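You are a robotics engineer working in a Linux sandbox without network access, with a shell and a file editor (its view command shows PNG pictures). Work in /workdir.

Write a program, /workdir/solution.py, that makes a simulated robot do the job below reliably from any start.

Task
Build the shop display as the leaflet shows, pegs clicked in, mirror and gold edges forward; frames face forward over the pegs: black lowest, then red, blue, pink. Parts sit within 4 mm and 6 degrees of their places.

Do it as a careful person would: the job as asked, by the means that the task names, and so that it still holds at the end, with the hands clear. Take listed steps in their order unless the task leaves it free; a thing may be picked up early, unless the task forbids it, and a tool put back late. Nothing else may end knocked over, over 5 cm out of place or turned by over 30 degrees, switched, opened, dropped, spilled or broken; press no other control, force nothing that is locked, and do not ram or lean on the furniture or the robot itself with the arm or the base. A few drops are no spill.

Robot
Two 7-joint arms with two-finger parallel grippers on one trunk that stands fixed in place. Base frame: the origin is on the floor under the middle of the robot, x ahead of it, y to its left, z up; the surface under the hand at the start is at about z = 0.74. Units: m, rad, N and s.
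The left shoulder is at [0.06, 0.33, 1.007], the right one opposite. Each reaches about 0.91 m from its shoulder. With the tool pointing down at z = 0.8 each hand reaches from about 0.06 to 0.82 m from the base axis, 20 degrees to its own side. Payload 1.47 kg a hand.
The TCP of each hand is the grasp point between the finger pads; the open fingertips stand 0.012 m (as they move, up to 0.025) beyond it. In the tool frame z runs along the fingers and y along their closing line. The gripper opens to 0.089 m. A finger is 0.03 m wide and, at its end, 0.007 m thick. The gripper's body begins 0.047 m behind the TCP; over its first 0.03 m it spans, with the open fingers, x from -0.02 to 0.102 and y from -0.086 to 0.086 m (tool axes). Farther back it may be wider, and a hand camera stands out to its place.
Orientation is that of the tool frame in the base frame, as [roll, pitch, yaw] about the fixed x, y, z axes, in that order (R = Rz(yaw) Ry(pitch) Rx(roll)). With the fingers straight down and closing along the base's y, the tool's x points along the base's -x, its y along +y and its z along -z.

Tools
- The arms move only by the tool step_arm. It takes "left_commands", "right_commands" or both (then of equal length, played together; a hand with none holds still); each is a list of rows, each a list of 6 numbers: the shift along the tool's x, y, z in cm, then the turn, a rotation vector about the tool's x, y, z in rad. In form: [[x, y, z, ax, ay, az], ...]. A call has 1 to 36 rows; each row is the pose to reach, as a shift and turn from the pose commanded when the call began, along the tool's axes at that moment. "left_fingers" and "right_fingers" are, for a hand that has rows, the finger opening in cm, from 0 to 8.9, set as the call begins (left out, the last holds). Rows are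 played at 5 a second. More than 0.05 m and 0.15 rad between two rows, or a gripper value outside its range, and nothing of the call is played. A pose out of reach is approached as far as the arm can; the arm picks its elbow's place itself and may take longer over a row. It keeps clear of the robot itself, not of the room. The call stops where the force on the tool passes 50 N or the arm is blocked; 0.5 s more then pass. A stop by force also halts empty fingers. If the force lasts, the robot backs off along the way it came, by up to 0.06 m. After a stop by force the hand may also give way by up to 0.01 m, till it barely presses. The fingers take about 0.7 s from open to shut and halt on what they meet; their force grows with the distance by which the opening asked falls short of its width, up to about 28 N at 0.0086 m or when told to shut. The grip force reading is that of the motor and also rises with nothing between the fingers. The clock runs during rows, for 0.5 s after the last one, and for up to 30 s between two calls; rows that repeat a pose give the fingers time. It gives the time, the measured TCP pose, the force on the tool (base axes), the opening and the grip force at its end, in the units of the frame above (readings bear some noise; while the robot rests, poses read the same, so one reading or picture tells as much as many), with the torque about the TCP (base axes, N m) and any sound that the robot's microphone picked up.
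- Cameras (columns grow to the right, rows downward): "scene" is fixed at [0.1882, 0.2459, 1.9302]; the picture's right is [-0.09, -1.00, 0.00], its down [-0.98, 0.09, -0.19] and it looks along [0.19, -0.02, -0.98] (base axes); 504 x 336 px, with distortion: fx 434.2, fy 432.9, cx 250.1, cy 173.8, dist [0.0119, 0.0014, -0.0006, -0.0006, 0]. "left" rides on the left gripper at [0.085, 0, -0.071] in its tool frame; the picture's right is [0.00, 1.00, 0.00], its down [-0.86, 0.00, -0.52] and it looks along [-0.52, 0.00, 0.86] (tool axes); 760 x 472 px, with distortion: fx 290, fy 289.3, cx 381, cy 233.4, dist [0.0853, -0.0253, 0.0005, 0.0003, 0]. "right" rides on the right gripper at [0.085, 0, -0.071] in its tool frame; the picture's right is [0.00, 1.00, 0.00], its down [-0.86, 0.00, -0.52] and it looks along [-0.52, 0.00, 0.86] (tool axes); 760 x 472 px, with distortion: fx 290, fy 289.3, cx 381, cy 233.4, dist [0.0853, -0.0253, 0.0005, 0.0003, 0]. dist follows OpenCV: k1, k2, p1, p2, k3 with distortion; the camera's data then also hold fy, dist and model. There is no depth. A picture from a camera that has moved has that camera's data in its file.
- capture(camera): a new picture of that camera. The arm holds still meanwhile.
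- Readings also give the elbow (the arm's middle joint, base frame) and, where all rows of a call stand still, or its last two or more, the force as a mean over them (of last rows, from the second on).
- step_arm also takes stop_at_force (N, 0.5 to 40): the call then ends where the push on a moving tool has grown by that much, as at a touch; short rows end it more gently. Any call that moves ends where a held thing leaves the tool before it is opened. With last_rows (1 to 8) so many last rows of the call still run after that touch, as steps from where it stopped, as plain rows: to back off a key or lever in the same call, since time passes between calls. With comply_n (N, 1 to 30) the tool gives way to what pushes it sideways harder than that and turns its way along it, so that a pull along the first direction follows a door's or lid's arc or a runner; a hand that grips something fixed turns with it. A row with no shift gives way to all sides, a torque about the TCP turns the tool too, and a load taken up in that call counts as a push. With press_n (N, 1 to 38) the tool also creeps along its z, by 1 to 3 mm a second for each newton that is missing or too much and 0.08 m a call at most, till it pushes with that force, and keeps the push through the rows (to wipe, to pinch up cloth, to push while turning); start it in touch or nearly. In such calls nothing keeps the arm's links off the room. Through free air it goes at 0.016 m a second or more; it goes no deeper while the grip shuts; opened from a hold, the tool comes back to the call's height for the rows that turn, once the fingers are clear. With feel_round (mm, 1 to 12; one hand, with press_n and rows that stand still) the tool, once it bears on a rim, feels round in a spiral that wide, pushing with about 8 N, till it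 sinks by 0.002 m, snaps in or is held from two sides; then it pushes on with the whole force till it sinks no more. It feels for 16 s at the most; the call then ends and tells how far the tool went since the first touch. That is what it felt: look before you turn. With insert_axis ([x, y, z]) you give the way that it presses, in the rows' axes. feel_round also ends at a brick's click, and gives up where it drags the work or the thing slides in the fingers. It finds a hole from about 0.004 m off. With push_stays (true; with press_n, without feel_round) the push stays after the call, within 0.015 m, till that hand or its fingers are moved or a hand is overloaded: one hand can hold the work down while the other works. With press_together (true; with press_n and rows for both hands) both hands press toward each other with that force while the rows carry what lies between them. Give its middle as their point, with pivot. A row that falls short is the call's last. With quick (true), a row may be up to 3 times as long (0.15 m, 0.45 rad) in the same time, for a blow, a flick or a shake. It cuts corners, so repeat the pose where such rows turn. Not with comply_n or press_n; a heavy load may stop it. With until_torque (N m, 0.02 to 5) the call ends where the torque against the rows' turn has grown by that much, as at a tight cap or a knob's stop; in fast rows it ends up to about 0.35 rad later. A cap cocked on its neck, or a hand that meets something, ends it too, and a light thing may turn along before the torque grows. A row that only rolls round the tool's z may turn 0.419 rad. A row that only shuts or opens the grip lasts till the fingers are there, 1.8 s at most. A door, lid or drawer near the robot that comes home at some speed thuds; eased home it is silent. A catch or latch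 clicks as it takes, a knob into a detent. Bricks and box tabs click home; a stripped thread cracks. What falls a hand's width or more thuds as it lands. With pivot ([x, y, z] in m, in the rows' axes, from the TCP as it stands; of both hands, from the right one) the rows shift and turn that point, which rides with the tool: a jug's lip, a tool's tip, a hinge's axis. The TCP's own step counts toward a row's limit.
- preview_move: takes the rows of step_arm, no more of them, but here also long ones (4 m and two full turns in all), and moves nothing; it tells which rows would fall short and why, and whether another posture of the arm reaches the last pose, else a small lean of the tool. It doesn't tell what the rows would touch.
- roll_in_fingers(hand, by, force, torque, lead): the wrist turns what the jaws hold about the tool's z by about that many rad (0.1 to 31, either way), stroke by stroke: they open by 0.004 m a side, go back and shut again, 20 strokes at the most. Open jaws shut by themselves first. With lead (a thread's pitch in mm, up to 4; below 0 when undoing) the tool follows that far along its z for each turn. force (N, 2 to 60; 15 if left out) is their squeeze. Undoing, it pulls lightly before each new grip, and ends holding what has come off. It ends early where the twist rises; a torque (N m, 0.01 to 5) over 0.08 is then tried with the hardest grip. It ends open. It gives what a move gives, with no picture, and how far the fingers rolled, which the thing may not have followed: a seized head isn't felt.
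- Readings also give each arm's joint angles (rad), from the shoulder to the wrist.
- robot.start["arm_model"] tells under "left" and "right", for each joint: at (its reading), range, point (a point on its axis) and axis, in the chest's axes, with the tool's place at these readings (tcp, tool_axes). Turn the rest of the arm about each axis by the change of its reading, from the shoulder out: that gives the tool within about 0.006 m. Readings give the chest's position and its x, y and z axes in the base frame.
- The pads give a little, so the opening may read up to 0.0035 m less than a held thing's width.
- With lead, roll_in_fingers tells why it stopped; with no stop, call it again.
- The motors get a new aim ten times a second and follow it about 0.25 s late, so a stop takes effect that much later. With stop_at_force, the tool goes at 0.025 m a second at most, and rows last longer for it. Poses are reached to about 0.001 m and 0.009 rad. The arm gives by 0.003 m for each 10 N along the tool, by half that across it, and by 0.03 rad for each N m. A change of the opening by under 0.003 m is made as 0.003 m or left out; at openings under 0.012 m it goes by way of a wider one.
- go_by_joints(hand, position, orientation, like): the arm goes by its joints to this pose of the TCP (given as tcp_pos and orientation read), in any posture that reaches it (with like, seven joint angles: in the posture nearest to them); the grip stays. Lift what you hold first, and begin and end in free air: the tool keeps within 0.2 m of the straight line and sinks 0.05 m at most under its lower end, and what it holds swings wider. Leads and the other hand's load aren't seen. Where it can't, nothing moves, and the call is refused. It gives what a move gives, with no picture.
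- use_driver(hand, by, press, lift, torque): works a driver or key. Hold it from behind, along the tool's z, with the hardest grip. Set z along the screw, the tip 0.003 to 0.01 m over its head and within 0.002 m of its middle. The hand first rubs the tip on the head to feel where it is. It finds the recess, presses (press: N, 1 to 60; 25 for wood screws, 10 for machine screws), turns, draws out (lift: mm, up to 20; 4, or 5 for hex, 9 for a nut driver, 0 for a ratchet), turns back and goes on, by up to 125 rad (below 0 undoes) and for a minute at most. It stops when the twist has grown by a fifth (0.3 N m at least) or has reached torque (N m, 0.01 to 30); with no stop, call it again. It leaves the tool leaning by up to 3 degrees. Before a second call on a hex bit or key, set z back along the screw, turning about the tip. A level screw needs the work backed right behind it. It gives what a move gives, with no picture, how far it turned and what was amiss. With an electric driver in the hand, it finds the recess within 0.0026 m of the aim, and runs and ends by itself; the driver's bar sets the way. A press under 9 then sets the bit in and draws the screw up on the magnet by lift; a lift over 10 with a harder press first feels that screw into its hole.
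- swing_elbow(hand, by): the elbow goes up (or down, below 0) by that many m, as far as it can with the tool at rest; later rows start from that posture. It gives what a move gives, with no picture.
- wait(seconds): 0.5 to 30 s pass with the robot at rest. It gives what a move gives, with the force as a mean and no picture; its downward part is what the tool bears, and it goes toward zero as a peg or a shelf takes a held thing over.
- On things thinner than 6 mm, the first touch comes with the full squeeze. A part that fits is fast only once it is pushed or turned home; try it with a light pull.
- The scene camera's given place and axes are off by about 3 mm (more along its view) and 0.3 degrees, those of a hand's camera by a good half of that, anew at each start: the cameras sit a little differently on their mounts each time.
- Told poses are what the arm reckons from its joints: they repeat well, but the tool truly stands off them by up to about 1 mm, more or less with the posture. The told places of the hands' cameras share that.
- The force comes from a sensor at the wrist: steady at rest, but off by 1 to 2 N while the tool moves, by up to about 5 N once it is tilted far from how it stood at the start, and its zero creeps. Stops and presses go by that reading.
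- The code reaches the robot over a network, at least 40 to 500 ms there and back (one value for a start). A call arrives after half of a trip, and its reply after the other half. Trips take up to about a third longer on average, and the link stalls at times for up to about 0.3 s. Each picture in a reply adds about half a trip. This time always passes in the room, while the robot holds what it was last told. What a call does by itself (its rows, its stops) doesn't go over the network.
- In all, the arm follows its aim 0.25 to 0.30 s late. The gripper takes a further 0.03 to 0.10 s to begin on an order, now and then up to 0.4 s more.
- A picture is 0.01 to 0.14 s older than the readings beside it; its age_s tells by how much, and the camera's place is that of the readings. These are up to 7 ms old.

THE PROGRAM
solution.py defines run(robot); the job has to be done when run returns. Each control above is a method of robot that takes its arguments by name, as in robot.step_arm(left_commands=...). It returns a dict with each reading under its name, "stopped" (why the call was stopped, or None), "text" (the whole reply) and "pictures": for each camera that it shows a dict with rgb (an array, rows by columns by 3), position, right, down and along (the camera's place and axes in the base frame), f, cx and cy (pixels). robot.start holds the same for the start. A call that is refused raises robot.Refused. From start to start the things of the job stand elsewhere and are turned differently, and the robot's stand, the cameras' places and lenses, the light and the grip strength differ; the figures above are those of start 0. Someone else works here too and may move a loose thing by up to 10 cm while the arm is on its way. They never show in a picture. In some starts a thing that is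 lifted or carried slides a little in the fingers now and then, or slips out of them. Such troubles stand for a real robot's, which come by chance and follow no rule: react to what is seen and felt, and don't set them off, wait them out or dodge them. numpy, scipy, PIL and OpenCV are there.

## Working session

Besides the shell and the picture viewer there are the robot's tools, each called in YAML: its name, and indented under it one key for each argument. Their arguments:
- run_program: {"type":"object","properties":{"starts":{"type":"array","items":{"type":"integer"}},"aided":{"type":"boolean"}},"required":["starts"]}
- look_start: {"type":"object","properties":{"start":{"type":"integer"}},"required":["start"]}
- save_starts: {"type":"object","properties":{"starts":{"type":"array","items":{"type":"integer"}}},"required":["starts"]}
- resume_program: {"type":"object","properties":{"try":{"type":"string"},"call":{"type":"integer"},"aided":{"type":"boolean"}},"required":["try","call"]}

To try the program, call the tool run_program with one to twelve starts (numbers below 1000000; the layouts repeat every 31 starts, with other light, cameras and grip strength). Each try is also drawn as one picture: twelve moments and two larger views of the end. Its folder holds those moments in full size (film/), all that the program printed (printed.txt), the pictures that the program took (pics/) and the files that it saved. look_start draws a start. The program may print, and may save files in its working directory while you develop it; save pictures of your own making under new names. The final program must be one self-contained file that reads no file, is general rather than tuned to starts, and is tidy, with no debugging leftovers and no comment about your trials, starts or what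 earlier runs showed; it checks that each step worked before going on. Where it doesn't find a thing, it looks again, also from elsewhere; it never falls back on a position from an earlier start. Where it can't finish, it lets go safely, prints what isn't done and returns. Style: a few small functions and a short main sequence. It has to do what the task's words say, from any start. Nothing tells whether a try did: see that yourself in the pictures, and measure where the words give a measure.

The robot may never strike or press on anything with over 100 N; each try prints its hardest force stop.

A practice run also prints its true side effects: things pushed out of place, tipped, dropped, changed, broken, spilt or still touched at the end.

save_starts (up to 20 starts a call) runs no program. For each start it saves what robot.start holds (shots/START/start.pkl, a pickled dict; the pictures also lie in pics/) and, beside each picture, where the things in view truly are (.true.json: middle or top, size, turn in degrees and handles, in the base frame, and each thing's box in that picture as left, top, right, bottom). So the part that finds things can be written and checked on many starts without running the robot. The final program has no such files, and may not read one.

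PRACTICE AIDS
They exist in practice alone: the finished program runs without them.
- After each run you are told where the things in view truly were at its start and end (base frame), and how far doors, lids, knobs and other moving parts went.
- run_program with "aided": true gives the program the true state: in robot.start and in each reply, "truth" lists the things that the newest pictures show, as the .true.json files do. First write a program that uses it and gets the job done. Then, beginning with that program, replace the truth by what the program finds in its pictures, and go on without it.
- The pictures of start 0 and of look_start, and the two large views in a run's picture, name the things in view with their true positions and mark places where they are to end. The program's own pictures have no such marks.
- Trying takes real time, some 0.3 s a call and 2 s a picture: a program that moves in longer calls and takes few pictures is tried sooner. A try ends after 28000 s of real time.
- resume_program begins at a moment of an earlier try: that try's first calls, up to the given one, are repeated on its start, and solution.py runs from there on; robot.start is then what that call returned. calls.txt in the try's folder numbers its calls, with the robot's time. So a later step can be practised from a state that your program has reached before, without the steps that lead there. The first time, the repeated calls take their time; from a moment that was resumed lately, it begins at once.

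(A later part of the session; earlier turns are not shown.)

View /workdir/view/a.png

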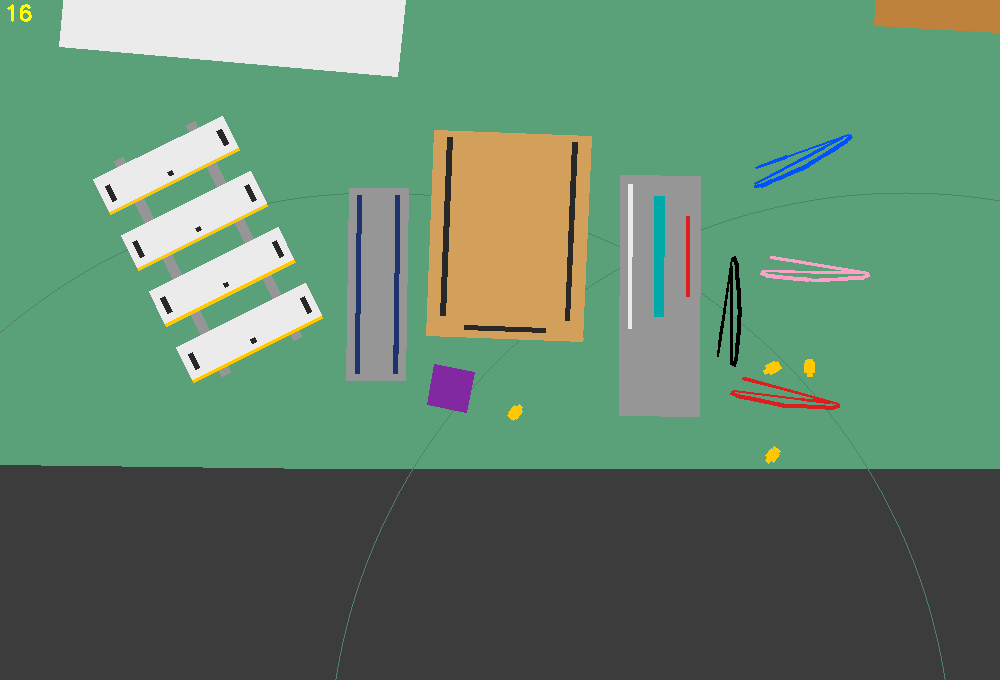

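```bash
cd /workdir && wc -l src/* && cat src/d_parts.py src/e_bench.py
```

```text
   224 src/a_geometry.py
   340 src/b_vision.py
   288 src/c_arms.py
   184 src/d_parts.py
   356 src/e_bench.py
   198 src/f_plans.py
   296 src/g_skills.py
   162 src/h_run.py
  2048 total


# ---------------------------------------------------------------- how each part is held and where it goes

GRASP = np.dtype([('tool', float, (4, 4)), ('entry', float, (4, 4)), ('at', float, 3), ('width', float), ('opening', float),
                  ('cost', float), ('taking', BOX, 15), ('leaving', BOX, 15)])
RELEASE = 7 * MM


def swept_hand(width, opening):
    """The room that the gripper needs to go from one opening to the other."""
    hand = joined([gripper(opening), gripper(width)[:2]])
    hand['half'][6:-2] += 2 * MM
    return hand


def pinches(at, across, down, width, depth, cost=0, tilts=(0, 22, -22, 45, -45, 62, -62), lean=(0, 0, 0), spare=12, aside=0):
    """Grasps about a point of a part (mm, degrees): the pads close across it and reach so deep beyond it.

    Each tilt turns the tool about its closing line. With a lean, the fingers come round the part askew, and
    the part turns to them as they close. They open so much wider than the part, and stand so far aside along it.
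    """
    at, width, depth, opening = np.multiply(at, MM), width * MM, depth * MM, min(width + spare, 88) * MM
    grasps = []
    for tilt, side in itertools.product(np.radians(tilts), (1, -1)):
        sin, cos, back = abs(math.sin(tilt)) + 1e-9, math.cos(tilt), np.cross(across, down) * (1 if tilt >= 0 else -1)
        along, edge = cos * down - sin * back, cos * back + sin * down
        corner = at + depth * down + back * (min(depth * cos / sin, 0.03 * cos) - min(depth * sin / cos, 0.03 * sin)) / 2
        corner += aside * MM * np.cross(across, down)
        tool = pose_of(np.cross(side * across, along), side * across, along, corner - 0.015 * edge - tip_of(width) * along)
        entry = turn_about(at, np.radians(lean)) @ tool
        grasps.append((tool, entry, at, width, opening, cost + tilt ** 2 + length(np.radians(lean)) * 5,
                       moved(swept_hand(width, opening), entry), moved(swept_hand(width, width + RELEASE), tool)))
    return np.array(grasps, GRASP)


def panel_grasps():
    faces = [pinches(at, X, -Z, 5, depth, cost) for at, depth, cost in (
        ((0, 20, 78), 22, 0), ((0, 20, 80), 12, 0.5), ((0, 64, 100), 20, 1), ((0, -14, 54), 14, 1.5))]
    edges = [pinches(at, across, way * X, width, 1.3, cost, (0, 25, -25, 45, -45)) for way in (1, -1)
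             for at, across, width, cost in (((0, -36, 33.5), Z, 67, 1), ((0, 100, 140), Y, 22, 4), ((0, -86, 19.5), Z, 39, 5))]
    return faces + edges


def shelf_grasps():
    deep = [pinches((x, 0, 2.5), Y, way * Z, 48, 9, abs(x) / 50, spare=14) for way in (1, -1) for x in (0, 28, -28, 68, -68)]
    flat = [pinches((x, 0, 2.5), Y, way * Z, 48, 1.3, 2 + abs(x) / 50, (0, 25, -25, 45, -45)) for way in (1, -1) for x in (0, 45, -45)]
    leaning = [pinches((0, 0, 2.5), Y, way * Z, 48, 6, 0.5, (0, 22, -22), (lean, 0, 0), 16) for way in (1, -1) for lean in (10, -10)]
    faces = [pinches((x, -14 * way, 2.5), Z, way * Y, 5, 10, 3, (0, 45, -45)) for way in (1, -1) for x in (0, 55, -55)]
    return deep + flat + leaning + faces


def peg_grasps():
    sides = (X, Y, unit(X + Y), unit(X - Y))
    upright = [pinches((0, 0, 15), across, -Z, 13, depth, cost, (0,)) for across in sides for depth, cost in ((7.5, 0), (5.5, 1))]
    by_stem = [pinches((0, 0, -6.4), X, -Y, 13, 5.2, 0, (0,)), *(pinches((0, 0, 5), across, Z, 13, 3.6, 1, (0,)) for across in sides)]
    lying = [pinches((0, 0, 11), across, -Y, width, 5.2, cost, (0, 25, -25, 45, -45, 60, -60), (0, lean, 0), 16)
             for across, width, cost in ((X, 13, 0), (Z, 21, 1)) for lean in (0, 22, -22)]
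    askew = [(X, 13, lean, 16 + abs(lean) / 8) for lean in range(-60, 61, 12)] + [(Z, 21, lean, 14) for lean in (0, 11, -11, 22, -22)]
    in_a_gap = [pinches((0, 0, 11), across, -Y, width, 5.2, 2 + abs(aside) / 10, (0, 14, -14, 26, -26), (0, lean, 0), spare, aside)
                for across, width, lean, spare in askew for aside in (0, 4, -4, 8, -8)]
    return upright + by_stem + lying + in_a_gap


def mirror_grasps():
    faces = [pinches((x, 0, 88), Y, -Z, 4, 14, abs(x) / 60) for x in (0, 40, -40)]
    ends = [pinches((72 * way, 0, 70), Y, -way * X, 4, 12, 2, (0, 22, -22, 40, -40)) for way in (1, -1)]
    rim = [(x, z, down) for x in (0, 40, -40, 72, -72) for z, down in ((93, -Z), (7, Z))]
    rim += [(83 * way, z, -way * X) for way in (1, -1) for z in (18, 50, 82)]
    shallow = [pinches((x, 0, z), Y, down, 4, 9, 4) for x, z, down in rim]
    tab = [pinches((0, -way, 117), X, way * Y, 60, depth, 6 - depth, (0,)) for way in (1, -1) for depth in (4, 2.1, 1.4, 0.7)]
    far = [pinches((0, -2 * way, 108.4), X, way * Y, 60, 3, 7, (25, -25, 40, -40)) for way in (1, -1)]
    return faces + ends + shallow + tab + far


def sign_grasps(long, thick, high):
    faces = [pinches((x * long, 0, high - below), Y, -Z, thick, depth, abs(x) + cost)
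             for x in (0, 0.3, -0.3) for below, depth, cost in ((10, high - 24, 0), (4, 3, 1.5))]
    leaning = [pinches((x * long, 0, high - 12), Y, -Z, thick, 8, abs(x), (0, 30, -30), (lean, 0, 0), 14 + 0.35 * abs(lean))
               for x in (0, 0.3, -0.3) for lean in (25, -25, 45, -45) if thick > 10]
    edges = [pinches((x * long, 0, high / 2), Z, way * Y, high, thick / 2 - 1.2, 1 + abs(x), (0, 25, -25, 45, -45))
             for x in (0, 0.3, -0.3) for way in (1, -1)]
    return faces + leaning + edges + [pinches((0.3 * way * long, 0, 8), Y, Z, thick, 6, 2, (0, 45, -45)) for way in (1, -1)]


def frame_grasps():
    top = [pinches((x, y, 30), Y, -Z, width, depth, cost, spare=10)
           for x, y, width, depth, cost in ((32, 5.5, 19, 16, 0.3), (0, 7, 24, 8, 1), (-36, 9.5, 28, 14, 1))]
    end = [pinches((x, 4, 24), Y, -Z, width, 10, cost, tilts, spare=11)
           for x, width, cost, tilts in ((54, 15.5, -1, (-35, -50, -65)), (64, 13.5, -0.5, (-62, -68, -75)))]
    leaning = [pinches((x, y, 28), Y, -Z, width, 8, 1, (0, 30, -30), (lean, 0, 0), 12 + 0.35 * abs(lean))
               for x, y, width in ((36, 5, 18), (-36, 9.5, 28)) for lean in (25, -25, 45, -45)]
    flat = [pinches((x, y, 23.3), Z, way * Y, 45.7, depth, 2, (0, 25, -25, 45, -45), (lean, 0, 0))
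            for x in (34.4, -34.4) for way, y, depth, lean in ((-1, -3, 0.6, 0), (1, -2.5, 5, 0), (1, -2.5, 4, 20))]
    foot = [pinches((x, -2, 5), Y, Z, 5, 6, 2, (0, 25, -25), (lean, 0, 0), 16) for x in (28, -28) for lean in (0, -25)]
    return top + end + leaning + flat + foot


@dataclass(eq=False)
class Kind:
    """A sort of thing: its shape, how it can lie, how it is held, and how it goes into its seat."""
    name: str
    shape: Shape
    lies: tuple = ((0, 0, 0),)  # The turns (degrees) in which it rests on the bench; it is put aside in the first.
    twins: tuple = ((0, 0, 0),)  # The turns that leave it as it is.
    grasps: list = ()
    depth: float = 0  # How far it sinks into or over what takes it (mm).
    sidestep: float = 0  # How far in front of its seat it comes down (mm).
    drop: float = 0  # How far above its seat it is let go, for want of room for the fingers (mm).
    blank: tuple = ()  # Spans along x and z of a patch of its face that has print only when it is upside down (mm).
    push: float = 12  # The force to feel it home with; none for what is only set down.
    wobble: float = 0.008  # How much it may stand askew between the pads.

    def __post_init__(self):
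        turns = pose(turn=np.radians(self.lies))
        self.resting = pose(np.outer(TABLE - place(turns, self.shape.corners)[..., 2].min(1), Z)) @ turns
        self.twins = np.array([turn_about(self.shape.centre, turn) for turn in np.radians(self.twins)])
        self.face = np.eye(3)[np.ptp(self.shape.corners, axis=0).argmin()]
        self.hull = box('grey', *np.c_[self.shape.corners.min(0), self.shape.corners.max(0)] / MM)
        grasps = np.concatenate([np.zeros(0, GRASP), *self.grasps])
        self.grasps = grasps[clearance(grasps['taking'][:, :-2], self.shape.boxes) > 2 * MM] if len(grasps) else grasps

    def nearest_rest(self, where):
        return np.argmax(self.resting[:, 2, :3] @ where[2, :3])


FLAT, TWO_SIDED = ((90, 0, 0), (-90, 0, 0)), ((0, 0, 0), (0, 0, 180))
FRAME_LIES = [(turn, 0, 0) for turn in (0, 90, -75, -110, -147)]
KINDS = {kind.name: kind for kind in (
    Kind('plinth', PLINTH),
    Kind('side panel', PANEL, ((0, 90, 0), (0, -90, 0)), grasps=panel_grasps(), depth=12),
    Kind('shelf', SHELF, grasps=shelf_grasps(), depth=5, sidestep=4),
    Kind('peg', PEG, (FLAT[0], (180, 0, 0)), [(0, 0, turn) for turn in range(0, 360, 30)], peg_grasps(), depth=5, push=5),
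    Kind('mirror', MIRROR, FLAT, grasps=mirror_grasps(), depth=34),
    Kind('header', HEADER, ((0, 0, 0), *FLAT), TWO_SIDED, sign_grasps(150, 12, 40), depth=12, blank=((-31, -25), (13, 27)), push=8),
    Kind('name plate', PLATE, FLAT, TWO_SIDED, sign_grasps(100, 4, 34), depth=6, drop=4, blank=((-38, 38), (12, 16)), push=8),
    *(Kind(f'{paint} frame', shape, FRAME_LIES, grasps=frame_grasps(), depth=16, push=0, wobble=0.08)
      for paint, shape in FRAMES.items()))}


@dataclass(eq=False)
class Thing:
    kind: Kind
    pose: np.ndarray
    lost: bool = False
    fallen: bool = False
    missing: bool = False

    def __post_init__(self):
        self.origin, self.shunned = self.pose, np.zeros((2, len(self.kind.grasps)))

    def boxes(self):
        return moved(self.kind.shape.boxes, self.pose)

    def centre(self):
        return place(self.pose, self.kind.shape.centre)


@dataclass(eq=False)
class Seat:
    """A place in the display, in the plinth's frame, with the seats that bear it and the thing that is in it."""
    kind: Kind
    at: np.ndarray
    on: list
    thing: Thing = None
    clicked: bool = True

    def __post_init__(self):
        self.shunned = np.zeros((2, len(self.kind.grasps)))


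def leaflet_seats():
    """The plinth's seat and then all others in the order of the leaflet."""
    def seat(name, at, *on):
        return Seat(KINDS[name], pose(np.multiply(at, MM)), list(on))

    plinth = seat('plinth', (0, 0, 0))
    panels = [seat('side panel', (x, 9, 8), plinth) for x in (78, -78)]
    shelves = [seat('shelf', (0, 50 * k - 77, 42 + 28 * k), *panels) for k in range(4)]
    pegs = [seat('peg', (0, 50 * k - 88, 42 + 28 * k), shelves[k]) for k in range(4)]
    mirror = seat('mirror', (0, 109, 124), *panels)
    signs = [seat('header', (0, 109, 224), mirror), seat('name plate', (0, -116, 10), plinth)]
    frames = [seat(f'{paint} frame', (0, 50 * k - 86.3, 47 + 28 * k), shelves[k], pegs[k]) for k, paint in enumerate(FRAMES)]
    return [plinth, *panels, *shelves, *pegs, mirror, *signs, *frames]


# ---------------------------------------------------------------- keeping track of the bench

BASES = moved(cylinder('white', 112, (0, 1100)), pose([(0.06, 0.33, 0), (0.06, -0.33, 0)])).ravel()
SEEN = 0.3  # The share of its edges from which a thing counts as seen.
STOCK = (  # Things that are looked for together, each with its place in the group (mm).
    [(KINDS['plinth'], (0, 0, 0))],
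    [(Kind('mirror rack', MIRROR_RACK), (0, 0, 0)), (KINDS['mirror'], (0, 0, 4)), (KINDS['name plate'], (0, -72, 6))],
    [(Kind('panel rack', PANEL_RACK), (0, 0, 0)), *((KINDS['side panel'], (x, 0, 4)) for x in (-24, 24))],
    [(Kind('rails', RAILS), (0, 0, 0)), *((KINDS['shelf'], (0, 78 * k - 117, 12)) for k in range(4))],
    [(Kind('leaflet', LEAFLET), (0, 0, 0))],
    [(Kind('carton', CARTON), (0, 0, 0))],
    [(Kind('dish', DISH), (0, 0, 0))])
SINGLES = ['header', *(f'{paint} frame' for paint in FRAMES), *['peg'] * 4]
IN_RACK = {'header': pose((0, 0, TABLE + 6 * MM)), 'peg': pose((0, 0, TABLE + 12 * MM))}


@functools.cache
def shape_of(*seats):
    return Shape(*(moved(seat.kind.shape.boxes, seat.at) for seat in seats))


class Bench:
    """The arms, the things as they were last seen, and the seats of the display."""

    def __init__(self, robot):
        self.arms = [Arm(robot, side) for side in ('left', 'right')]
        self.seats, self.things, self.outline, self.site = leaflet_seats(), [], None, None

    @property
    def plinth(self):
        return self.seats[0].thing

    def other(self, arm):
        return self.arms[arm is self.arms[0]]

    def built(self):
        return [seat for seat in self.seats if seat.thing]

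    def parts(self):
        return [thing for thing in self.things if len(thing.kind.grasps)]

    def loose(self, kind=None):
        """The parts that are not in the display yet, of one kind or of all; those in sight and near come first."""
        seated = [seat.thing for seat in self.seats]
        things = [thing for thing in self.parts() if thing not in seated and kind in (None, thing.kind)]
        return sorted(things, key=lambda thing: (thing.lost, thing.pose[0, 3]))

    def boxes(self, *without):
        return joined(thing.boxes() for thing in self.things if thing not in without and not thing.missing)

    def obstacles(self, arm):
        return joined([TOP, BASES, self.boxes(*(each.held for each in self.arms)), self.other(arm).boxes()])

    def sighted(self, thing):
        """The shape by which a thing is seen, and the boxes of all else. The plinth is seen with what is built on it."""
        if thing is not self.plinth:
            return thing.kind.shape, self.boxes(thing)
        firm = [seat for seat in self.built() if seat.kind.push]
        return shape_of(*firm), self.boxes(*(seat.thing for seat in firm))

    def note(self, thing, where):
        thing.pose, thing.lost, thing.missing = where, False, False
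        if thing is self.plinth:
            for seat in self.built():
                seat.thing.pose = where @ seat.at

    def enter(self, seat, thing):
        seat.thing, thing.pose, thing.lost = thing, self.plinth.pose @ seat.at, False

    def look(self, arm):
        other = self.other(arm)
        return arm.view(arm.picture(), arm.pose, [moved(gripper(other.width), other.pose)])

    def move(self, arm, goal, opening=None):
        """Takes a hand to a pose in free air. Its fingers narrow on the way, but widen only there."""
        change, path = 0 if opening is None else opening - arm.width, arm.route(goal, self.obstacles(arm))
        if path is None or not arm.follow(path, opening if change < -MM else None):
            raise NoWay(f'the {arm.side} hand found no way')
        if change > MM:
            arm.set_fingers(opening)

    def park(self, arm):
        """Takes an arm out of the way, straight up first if it finds no other way, and puts its posture right."""
        if not arm.parked():
            try:
                self.move(arm, arm.rest())
            except NoWay:
                self.move(arm, raised(arm.aim, max(0.05, 1.05 - arm.aim[2, 3])))
                arm.straighten(self.obstacles(arm))
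                self.move(arm, arm.rest())
< truncated lines 287-300 >
...2, 3])), opening)
            arm.straighten(self.obstacles(arm))
            return self.move(arm, goal, opening)
        self.park(arm)
        self.move(arm, goal, opening)


def overview(bench):
    """Views of the whole bench from high above it, by each empty hand; later ones are taken from other places."""
    views, first = [], bench.outline is None
    for arm, inner, outer in zip(bench.arms[::-1], (-0.03, 0.25), (-0.28, 0.55)):
        shots = []
        for x, y, outward in () if arm.held else ((0.42, outer, 0.4), (0.66, outer, 0.65), (0.66, inner, 0.65), (0.42, inner, 0.4)):
            aside = 0 if first else RANDOM.uniform(-0.12, 0.12)
            with contextlib.suppress(NoWay):
                bench.travel(arm, pointing_down(x, y + aside, 1.1, outward), 0.089)
                shots.append((arm.picture(), arm.pose))
        if first:
            arm.calibrate([picture for picture, _ in shots])
        views += [arm.view(*shot) for shot in shots]
    return views


def levelled(shape, where, rest, level=TABLE):
    """The pose nearest to this one in which a shape rests in this way on a top at this height."""
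    up, drop = where[:3, :3] @ rest[2, :3], level - TABLE + (place(rest, shape.centre) - place(where, shape.centre))[2]
    return nudged(where, shape.centre, np.r_[drop * Z, unit(np.cross(up, Z)) * math.acos(min(1, up[2]))])


def untwisted(shape, where):
    """The pose itself or, for a round thing, the pose with its y axis turned up or to the left."""
    aim = (Z if abs(where[2, 2]) < 0.9 else Y) @ where[:3, :3]
    return where @ pose(turn=math.atan2(aim[0], aim[1]) * -Z) if shape is PEG else where


def settled(bench, thing, where):
    """The pose in which a thing lies exactly on the top below it, if it nearly does."""
    kind, where, centre = thing.kind, untwisted(thing.kind.shape, where), place(where, thing.kind.shape.centre)
    level = centre[2] - cast(centre, -Z[None], joined([TOP, bench.boxes(thing, *bench.loose())]))[0][0]
    flat = levelled(kind.shape, where, kind.resting[kind.nearest_rest(where)], max(level, TABLE))
    rise = (place(flat, kind.shape.centre) - centre)[2]
    return flat if offset(flat, where)[1] < 0.15 + 4.5 * MM / kind.shape.size and -10 * MM < rise < 5 * MM else where


def survey(bench, views):
    """Finds all things; those that don't show are marked as lost, to be looked for again."""
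    bench.outline = bench_outline(views)

    def search(shape, resting, area):
        play = Play(shape.size / 20, 0.2, MM, 0.004)
        found = find(shape, views, bench.boxes(), resting[None], play, lambda points: within(area, points) > 0.005)
        return replace(found, pose=levelled(shape, found.pose, resting))

    groups = {}
    for enough in (0.6, 0.5, SEEN, -1):
        for group in (group for group in STOCK if group[0][0].name not in groups):
            places = [pose(np.multiply(at, MM)) for _, at in group]
            shape = Shape(*(moved(kind.shape.boxes, at) for (kind, _), at in zip(group, places)))
            found = search(shape, pose(TABLE * Z), bench.outline)
            if found.share * min(1, found.matched / 40) > enough:
                things = [Thing(kind, found.pose @ at, enough < 0) for (kind, _), at in zip(group, places)]
                groups[group[0][0].name], bench.things = things[0], bench.things + things
    bench.seats[0].thing, rack = groups['plinth'], groups['mirror rack']
    for name in SINGLES:
        thing, area = Thing(KINDS[name], None), cv2.convexHull(corners(rack.boxes())[0, :, :2].astype('f4'))[:, 0]
        found = search(thing.kind.shape, thing.kind.resting[0], bench.outline)
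        if name in IN_RACK:
            racked = search(thing.kind.shape, IN_RACK[name], area)
            found = racked if racked.share > SEEN and racked.worth > 0.5 * found.worth else found
        thing.pose, thing.lost = settled(bench, thing, found.pose), found.share < SEEN
        bench.things.append(thing)


def level_play(shape):
    return Play(3 * MM, 6 * MM / shape.size, 0.25 * MM, 0.3 * MM / shape.size)


def track(bench, thing, views, far=0.006):
    """Measures a thing again near its last place. It is lost if the views should show it there and don't."""
    shape, others = bench.sighted(thing)
    starts = [settled(bench, thing, thing.pose) if thing is bench.plinth else thing.pose]
    starts += [turned_round(shape, thing.pose)] * (thing.kind.name in SINGLES)
    found = refit(shape, views, others, starts, level_play(shape), Play(far, (0.028 / shape.size) ** 2 + far, 0, 0))
    if found.share > SEEN:
        bench.note(thing, untwisted(shape, found.pose))
    elif found.expected > 8 + 100 * shape.size:
        thing.lost = True


def track_held(bench, arm, aside=None):
    """Measures how the held thing sits between the pads, where it may have slid, and gives the views.

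    The other hand looks at it from aside as well if that is asked for or, unless it is declined, in doubt.
    """
    thing, views = arm.held, [bench.look(arm)]
    shape, wobble, others, expected = thing.kind.shape, thing.kind.wobble, bench.boxes(thing), arm.pose @ arm.grip
    slack = min(2.5 * MM, shape.size / 20)
    firm, free, roam = (Play(shift, turn, wobble * 0.04, wobble, arm.pose[:3, 1])
                        for shift, turn in ((0.3 * MM, 0.002), (slack, 0.015), (7 * MM, 0.05)))
    stayed, slid = (fit(shape, views, others, expected, play) for play in (firm, free))
    found = slid if slid.share > stayed.share + 0.04 else stayed
    doubt = shape is not PEG and (found.share < 1.5 * SEEN or offset(found.pose, expected, shape.centre)[0] > 1.3 * slack)
    if aside or aside is None and doubt:
        with contextlib.suppress(Trouble):
            views.append(look_at(bench, place(expected, shape.corners), 0.15 + shape.size / 2, views))
            found = refit(shape, views, others, [expected], replace(free, turn=0.04), roam)
            bench.park(bench.other(arm))
    if found.share > SEEN:
        thing.pose, arm.grip = found.pose, inverse(arm.pose) @ found.pose
    return views


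def look_at(bench, points, distance, earlier):
    """A view of these points from a side that shows them and that the earlier views were not taken from."""
    centre, count, choices = points.mean(0), 300, []
    points = RANDOM.permutation(points)[:24]
    sizes, axes = np.linalg.svd(points - centre)[1:]
    faces = unit(1 / (sizes + MM))[:, None] * axes
    leans = np.clip(RANDOM.normal(size=(count, 3)) * (0.4, 0.4, 0), -0.75, 0.75)
    turns = pose(turn=leans) @ pose(turn=np.outer(RANDOM.uniform(0, 2 * math.pi, count), Z)) @ pointing_down(0, 0, 0)
    sights = np.outer(distance + 0.14 * RANDOM.random(count) ** 3, unit(Z - 0.15 * Y))
    for arm in (arm for arm in bench.arms if not arm.held):
        other = bench.other(arm)
        obstacles = joined([TOP, BASES, bench.boxes(), *[other.boxes()] * bool(other.held)])
        tools = pose(centre - place(turns @ arm.mount, sights[:, None])[:, 0]) @ turns
        (joints, reached), eyes = arm.chain.solve(tools), place(tools, arm.mount[:3, 3])
        reached &= (clearance(arm.bodies(joints), obstacles) > 0.029) & (tools[:, 0, 3] > 0.24)
        for tool, angles, eye, cost in zip(tools[reached], joints[reached], eyes[reached], strain(joints[reached])):
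            way, far = unit(eye - centre), length(eye - centre)
            hidden = cast(eye, points - eye, obstacles)[0] < 1 - 0.025 / far
            hidden = np.mean(hidden | (cast(eye, points - eye, moved(gripper(other.width), other.pose))[0] < bool(other.held)))
            alike = sum(max(0, 0.9 - length(way - unit(view.camera[:3, 3] - centre))) for view in earlier)
            cost += 0.4 * (np.abs(angles - arm.joints).max() + 3 * arm.parked()) + 3 * far / distance
            choices.append((cost + 6 * hidden + 5 * alike + 2 * abs(way[2] - 0.8) - 4 * length(faces @ way), arm, tool))
    for _, arm, tool in sorted(choices, key=lambda choice: choice[0])[:4]:
        with contextlib.suppress(NoWay):
            bench.travel(arm, tool)
            return bench.look(arm)
    raise Trouble('no place to look from')


def look_round(bench, points, distance, count=2):
    views = []
    for _ in range(count):
        views.append(look_at(bench, points, distance, views))
    return views


def bearers(boxes):
    """The bench and those of these boxes that are wide enough for something to lie on."""
    return joined([TOP, boxes[np.where(np.abs(boxes['pose'][:, 2, :3]) < 0.5, boxes['half'], 1).min(1) > 5 * MM]])


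def tumbled(kind, tops):
    """Ways in which a dropped thing may lie on these boxes: flat, or askew against something."""
    count = 600
    askew = RANDOM.random((count, 1)) < 0.4
    poses = pose(turn=RANDOM.normal(size=(count, 3)) * 0.5 * askew) @ RANDOM.choice(np.r_[kind.resting, [np.eye(4)]], count)
    levels = np.where(RANDOM.random(count) < 0.5, TABLE, RANDOM.choice(corners(tops)[..., 2].max(1), count))
    return pose(np.outer(levels - place(poses, kind.shape.corners)[..., 2].min(1), Z)) @ poses


def face_pairs(shape, where, pairs, views, others):
    """For each view of a flat part's face: how much that is its front, and its colours at those pairs of points that show."""
    for view in views:
        eye = view.camera[:3, 3]
        front = unit(place(where, shape.centre) - eye) @ where[:3, 1]
        points = place(where if front > 0 else turned_round(shape, where), pairs)
        pixels, free = view.project(points)[0], cast(eye, points.reshape(-1, 3) - eye, joined([others, view.robot_boxes]))[0] > 0.98
        shown = (free.reshape(-1, 2) & (sample(view.valid, pixels) > 0)).all(1)
        if abs(front) > 0.3 and shown.mean() > 0.6:
            yield front, sample(view.rgb, pixels)[shown].astype(float)


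def right_way_up(kind, where, views, others):
    """The pose of a sign or that pose upside down, whichever has less print on the sign's blank patch."""
    across, up = (grid.ravel() for grid in np.meshgrid(*(np.linspace(*span, 16) * MM for span in kind.blank)))
    patch, over = np.c_[across, np.full_like(up, kind.shape.corners[:, 1].min()), up], turn_about(kind.shape.centre, math.pi * Y)
    faces = face_pairs(kind.shape, where, np.stack([patch, place(over, patch)], 1), views, others)
    return where @ over if sum(abs(front) * colours.min(2).std(0) @ (1, -1) for front, colours in faces) > 0 else where


def glass_side(where, views, others):
    """The pose of the mirror or that pose turned round, going by whether the rim of the glass shows on the face in view."""
    rim = MIRROR.edges[MIRROR.edges['paint'] == 'glass']
    pairs, against = rim['at'][:, None] + rim['out'][:, None] * np.outer((-3 * MM, 3 * MM), (1, 0, 1)), 0
    for front, colours in face_pairs(MIRROR, where, pairs, views, others):
        contrast = length(colours[:, 0] - colours[:, 1]) / length(colours[:, 1] + 10)
        against += front * (0.055 - min(0.12, np.percentile(contrast, 30)))
    return turned_round(MIRROR, where) if against > 0.01 else where


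def measure(bench, thing, guess, views):
    """The fit of a part that may lie anyhow. It is taken to lie flat on something unless the views speak against that."""
    kind, shape, others = thing.kind, thing.kind.shape, bench.boxes(thing)
    play, roam = Play(4 * MM, 8 * MM / shape.size, 6 * MM, 6 * MM / shape.size), Play(6 * MM, (0.028 / shape.size) ** 2, 3 * MM, 0.1)
    found = refit(shape, views, others, [guess, turned_round(shape, guess)], play, roam)
    where, tops = untwisted(shape, found.pose), bearers(others)
    found.pose = raised(where, max(0, TABLE - place(where, shape.corners)[:, 2].min()))
    for level in corners(tops[clearance(tops[:, None], moved(kind.hull, where)) < 0.008])[..., 2].max(1):
        flat = levelled(shape, where, kind.resting[kind.nearest_rest(where)], level)
        if np.less(offset(flat, where, shape.centre), (0.009, 0.12 + 1.5 * roam.turn)).all():
            flat = refit(shape, views, others, [flat, turned_round(shape, flat)], level_play(shape), replace(roam, lift=0, tilt=0))
            found = replace(flat, pose=untwisted(shape, flat.pose)) if flat.worth > 0.8 * found.worth else found
    if kind.blank:
        found.pose = right_way_up(kind, found.pose, views, others)
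    if shape is MIRROR:
        found.pose = glass_side(found.pose, views, others)
    return found


def search_round(bench, thing, views, radius, wrong):
    """The best fit of a lost thing so near its last place, as it stood or else tumbled, but not at the wrong places."""
    (shape, others), last = bench.sighted(thing), thing.centre()
    tops = bearers(others)
    tops = tops[clearance(tops[:, None], moved(box('grey', 0, 0, 1000), pose(last)), radius) < radius]

    def inside(points):
        gaps = clearance(moved(box('grey', 0, 0, 0), pose(points)), joined([TOP, others]), shape.size / 2)
        apart = length(points[:, None] - np.reshape(wrong, (-1, 3))).min(1, initial=1)
        near = (length((points - last)[:, :2]) < radius) & (within(bench.outline, points) > 0)
        return near & (apart > 0.02) & (gaps > -2 * MM) & (gaps < shape.size / 2.01)

    level, free = Play(shape.size / 20, 0.2, MM, 0.004), Play(shape.size / 20, 0.2, 0.005, 0.3)
    fits = [fit(shape, views, others, thing.pose, level), find(shape, views, others, thing.pose[None], level, inside)]
    if thing is not bench.plinth:
        landed = raised(lowered(thing), 1 - cast(np.r_[last[:2], TABLE + 1], -Z[None], tops)[0][0])
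        fits += [refit(shape, views, others, [landed], free, Play(spread, 0.3, 6 * MM, 0.3)) for spread in (0.01, 0.025)]
        fits += [find(shape, views, others, tumbled(thing.kind, tops), free, inside) for _ in range(3)]
        fits += [find(shape, views, others, None, Play(0.02, 0.4, 0.02, 0.4), inside) for _ in range(5)]
    return max(fits, key=lambda found: found.worth * inside(place(found.pose[None], shape.centre))[0])


def seek(bench, thing):
    """Looks for a lost thing round its last place, then all over the bench, and makes sure of it from nearby."""
    (shape, others), wrong = bench.sighted(thing), []
    for radius in (0.16, 2, 0.3, 2):
        ground = np.r_[thing.centre()[:2], TABLE + 0.02] + SIGNS * (0.05, 0.05, 0)
        views = overview(bench) if radius > 1 else look_round(bench, ground, 0.2 + radius * 0.7)
        for _ in range(2):
            guess = search_round(bench, thing, views, radius, wrong)
            if guess.share < 0.6 * SEEN:
                break
            near = look_round(bench, place(guess.pose, shape.corners), 0.15 + shape.size / 2)
            found = fit(shape, near, others, guess.pose, level_play(shape)) if thing is bench.plinth else measure(bench, thing, guess.pose, near)
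            if found.share > 1.2 * SEEN:
                return bench.note(thing, found.pose)
            views = views + near
            wrong += [place(guess.pose, shape.centre)] * bool(found.share < 0.6 * SEEN)
    thing.missing = True
    raise Trouble(f'the {thing.kind.name} is nowhere to be seen')
```

```bash
cd /workdir && cat src/f_plans.py
```

```text
# ---------------------------------------------------------------- choosing hands and grasps

HOVER = 0.05
HANDOVER_COST, ASIDE_COST = 7, 5


@dataclass
class Hold:
    arm: Arm
    grasp: np.void


@dataclass
class Plan:
    """How a thing is picked, and either where it is put aside or how it gets to its seat."""
    cost: float = math.inf
    first: Hold = None
    spot: np.ndarray = None
    twin: np.ndarray = None
    second: Hold = None
    meeting: np.ndarray = None


def way_out(tools):
    """The steepest way up along the pads."""
    return unit(Z - tools[..., 2:3, 1] * tools[..., :3, 1] - 0.02 * tools[..., :3, 2])


def hold_costs(arms, places, grasps, taking, obstacles):
    """By arm, place and grasp: the cost of taking or leaving a part there; infinite where the hand can't."""
    tools = (places[:, None] @ grasps['entry' if taking else 'tool']).reshape(-1, 4, 4)
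    hands = moved(grasps['taking' if taking else 'leaving'], places[:, None]).reshape(len(tools), -1)
    lowest = hands['pose'][..., 2, 3] - (np.abs(hands['pose'][..., 2, :3]) * hands['half']).sum(-1)
    live, gaps, ways = np.flatnonzero(lowest.min(1) > TABLE + 0.5 * MM), np.full(len(tools), 6 * MM), way_out(tools)
    for rise in (0, 0.008, 0.018, 0.032, HOVER):
        if len(live):
            gaps[live] = np.minimum(gaps[live], clearance(moved(hands[live], pose(rise * ways[live])), obstacles, 6 * MM))
            live = live[gaps[live] > 0.5 * MM]
    costs = np.full((len(arms), len(tools)), math.inf)
    for row, arm in zip(costs, arms if len(live) else ()):
        joints, reached = arm.chain.solve(tools[live])
        above, reached_above = arm.chain.solve(pose(HOVER * ways[live]) @ tools[live])
        reached &= reached_above & (np.abs(above - joints).max(1) < 0.8) & (np.abs(above[:, 6]) < arm.chain.high[6] - 0.07)
        reached &= clearance(arm.chain.links(joints), joined([TOP, BASES, obstacles]), MM) > 0
        row[live[reached]] = (np.maximum(strain(joints), strain(above)) + 3 * (1 - gaps[live] / (6 * MM)) ** 2)[reached]
    return costs.reshape(len(arms), len(places), -1) + grasps['cost']


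def cheapest(costs, count):
    """The indices of the lowest finite costs."""
    order = np.argsort(costs, axis=None)[:count]
    return list(zip(*np.unravel_index(order[np.isfinite(costs.ravel()[order])], costs.shape)))


class Seating:
    """For each arm and grasp: what it costs to get the held part into its seat, if need be by the other hand."""

    def __init__(self, bench, seat, site, obstacles):
        self.grasps, twins = seat.kind.grasps, seat.kind.twins
        costs = hold_costs(bench.arms, site @ seat.at @ twins, self.grasps, False, obstacles) + seat.shunned[:, None]
        self.twins, self.direct = twins[costs.argmin(1)], costs.min(1)
        self.costs, self.takers = self.direct.copy(), np.full(self.direct.shape, -1)
        square = np.abs(self.grasps['entry'] - self.grasps['tool']).max((1, 2)) < 1e-6
        for hand, taker in cheapest(np.where(square, self.direct, math.inf), 24):
            gaps = clearance(self.grasps['leaving'], self.grasps['taking'][taker], 6 * MM)
            apart = self.grasps['tool'][:, :3, 2] @ self.grasps['tool'][taker, :3, 2] < 0.4
            costs = HANDOVER_COST + self.direct[hand, taker] + self.grasps['cost'] + 3 * (1 - gaps / (6 * MM)) ** 2
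            better = apart & (gaps > 0.9 * MM) & (costs < self.costs[1 - hand])
            self.costs[1 - hand, better], self.takers[1 - hand, better] = costs[better], taker


def meeting_place(bench, thing, first, second):
    """A low pose of the part, over a clear piece of the bench, in which both hands can hold it; or None."""
    count, holds = 400, (first, second)
    backs = [-hold.grasp['tool'][:3, 2] for hold in holds]
    across = unit(backs[0] - backs[1]) * first.arm.sign
    up = unit(np.cross(np.cross(across, backs[0] + backs[1] + 0.01 * first.grasp['tool'][:3, 0]), across))
    upright = inverse(pose_of(np.cross(across, up), across, up, thing.kind.shape.centre))
    places = pose(RANDOM.uniform((0.33, -0.25, 0.79), (0.62, 0.25, 1.08), (count, 3)), RANDOM.normal(size=(count, 3)) * 0.35) @ upright
    obstacles, centres = joined([TOP, bench.boxes(thing), BASES]), place(places, thing.kind.shape.centre)
    below = moved(box('grey', 50, 50, (0, 100)), pose(centres * (1, 1, 0) + TABLE * Z))
    costs = 12 * centres[:, 2] - 30 * clearance(below, obstacles[1:], 0.06) + 30 * np.maximum(0, 0.15 - within(bench.outline, centres))
    costs[clearance(moved(thing.kind.shape.boxes, places), obstacles) < 0.025] = math.inf
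    links = []
    for hold in holds:
        tools = places @ hold.grasp['tool']
        for back in (HOVER, 0):
            joints, reached = hold.arm.chain.solve(tools @ pose(-back * Z))
            bodies = np.hstack([moved(hold.grasp['taking'], pose(-back * tools[:, :3, 2]) @ places), hold.arm.chain.links(joints)])
            costs += np.where(reached & (clearance(bodies, obstacles) > 0.025), strain(joints, 1) / 2, math.inf)
        links.append(hold.arm.chain.links(joints, 0))
    return next((places[k] for k, in cheapest(costs, 30) if clearance(links[0][[k]], links[1][k])[0] > 0.02), None)


def plan_seating(bench, thing, picks, seating):
    for hand, grasp in cheapest(picks + seating.costs, 4):
        first, taker = Hold(bench.arms[hand], seating.grasps[grasp]), seating.takers[hand, grasp]
        plan = Plan((picks + seating.costs)[hand, grasp], first, twin=seating.twins[hand, grasp])
        if taker >= 0:
            plan.second, plan.twin = Hold(bench.arms[1 - hand], seating.grasps[taker]), seating.twins[1 - hand, taker]
            plan.meeting = meeting_place(bench, thing, first, plan.second)
        if taker < 0 or plan.meeting is not None:
            return plan
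    return Plan()


def free_spots(bench, thing, resting, obstacles, count):
    """Poses like the resting one on clear pieces of the bench, away from its edge."""
    hull, tries = thing.kind.hull, 25 * count
    at = RANDOM.uniform(np.r_[bench.outline.min(0), 0], (0.78, bench.outline[:, 1].max(), 0), (tries, 3))
    spots = pose(at, np.outer(RANDOM.uniform(0, 2 * math.pi, tries), Z)) @ pose(-resting[:3, 3] * (1, 1, 0)) @ resting
    spots = spots[within(bench.outline, place(spots, corners(hull)[0])).min(1) > 0.035]
    return spots[clearance(moved(hull, spots), obstacles) > 0.025][:count]


def plan_resting(bench, thing, picks, seating, later, resting):
    now, grasps = bench.boxes(thing), thing.kind.grasps
    firsts = np.unique([grasp for row in picks for grasp, in cheapest(row, 8)])
    spots = free_spots(bench, thing, resting, joined([now, later]), 160)
    if not len(firsts) or not len(spots):
        return Plan()
    puts = hold_costs(bench.arms, spots, grasps[firsts], False, now) + picks[:, None, firsts]
    keep = [k for k, in cheapest(puts.min((0, 2)) + 3 * RANDOM.random(len(spots)), 70)]
    from_above = grasps['entry'][:, :3, 2] @ resting[2, :3] < -0.2
    seconds = np.unique([grasp for row in seating.costs for grasp, in cheapest(np.where(from_above, row, math.inf), 14)])
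    if not keep or not len(seconds):
        return Plan()
    onward = (hold_costs(bench.arms, spots[keep], grasps[seconds], True, later) + seating.costs[:, None, seconds]).min((0, 2))
    edge = 20 * np.maximum(0, 0.12 - within(bench.outline, spots[keep, :3, 3]))
    costs = ASIDE_COST + puts[:, keep] + (onward + edge + length((spots[keep] - thing.pose)[:, :2, 3]))[:, None]
    for hand, spot, grasp in cheapest(costs, 1):
        return Plan(costs[hand, spot, grasp], Hold(bench.arms[hand], grasps[firsts[grasp]]), spots[keep[spot]])
    return Plan()


def plan_aside(bench, thing, picks, seating, later):
    """Puts a thing where it can be taken to its seat from, with the later obstacles round it."""
    rests = thing.kind.resting[list({0, thing.kind.nearest_rest(thing.pose)})]
    return min((plan_resting(bench, thing, picks, seating, later, resting) for resting in rests), key=lambda plan: plan.cost)


def pick_costs(bench, thing, obstacles):
    return hold_costs(bench.arms, thing.pose[None], thing.kind.grasps, True, obstacles)[:, 0] + thing.shunned


def best_plan(bench, thing, seating):
    obstacles = bench.boxes(thing)
    picks = pick_costs(bench, thing, obstacles)
    plan = plan_seating(bench, thing, picks, seating)
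    if plan.cost > picks.min() + ASIDE_COST + seating.costs.min() + 2:
        plan = min(plan, plan_aside(bench, thing, picks, seating, obstacles), key=lambda each: each.cost)
    return plan


def display_before(bench, seat, site):
    """The boxes of all that will stand in the display when this seat's turn comes."""
    return joined(moved(each.kind.shape.boxes, site @ each.at) for each in bench.seats[:bench.seats.index(seat)])


def reach_costs(bench, sites):
    """For each pose of the plinth: how much harder than need be the seats above the side panels are to reach."""
    costs, fixtures = np.zeros(len(sites)), bench.boxes(bench.plinth, *bench.parts())
    for seat in bench.seats[:2:-1]:
        grasps, live = seat.kind.grasps, np.isfinite(costs)
        grasps = grasps[clearance(moved(grasps['leaving'], seat.at), display_before(bench, seat, np.eye(4)), MM) > 0.5 * MM]
        grasps = grasps[np.argsort(grasps['cost'])[:60]]
        if live.any():
            costs[live] += hold_costs(bench.arms, sites[live] @ seat.at, grasps, False, fixtures).min((0, 2)) - grasps['cost'][0]
    return costs


def swept_plinth(bench, site):
    """The room that the plinth needs on its way to a site."""
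    return moved(bench.plinth.kind.hull, straight(bench.plinth.pose, site, 0.025)).ravel()


def choose_site(bench):
    """Where to build: None for where the plinth stands, or a nearer place if some seats are hard to reach from there."""
    here, count = settled(bench, bench.plinth, bench.plinth.pose), 2000
    stay = reach_costs(bench, here[None])[0]
    if stay < 5:
        return None
    steps = RANDOM.uniform((-0.22, -0.08, 0, 0, 0, -0.35), (0, 0.08, 0, 0, 0, 0.35), (count, 6)) * RANDOM.random((count, 1)) ** 0.5
    if bench.site is not None:
        steps[0] = np.r_[(bench.site - here)[:3, 3], turn_of(bench.site @ inverse(here))]
    ways = nudged(here, np.zeros(3), steps[:, None] * np.linspace(0.2, 1, 5)[:, None])
    sweeps, hull = moved(bench.plinth.kind.hull, ways)[..., 0], corners(bench.plinth.kind.hull)[0]
    free = clearance(sweeps, bench.boxes(bench.plinth, *bench.parts())) > 6 * MM
    free &= within(bench.outline, place(ways[:, -1], hull)).min(1) > 0.02
    order = np.argsort((steps[:, 0] + 0.08 * RANDOM.random(count)) - (np.arange(count) == 0))
    picked = order[free[order]][:400:5]
    if not len(picked):
        return None
    crowd = sum(clearance(sweeps[picked], thing.boxes()) < 0.012 for thing in bench.loose() if not thing.lost)
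    costs = reach_costs(bench, ways[picked, -1]) + 20 * length(steps[picked, :3]) + 12 * np.abs(steps[picked, 5]) + 2 * crowd
    return ways[picked[costs.argmin()], -1] if costs.min() + 3 < stay else None
```

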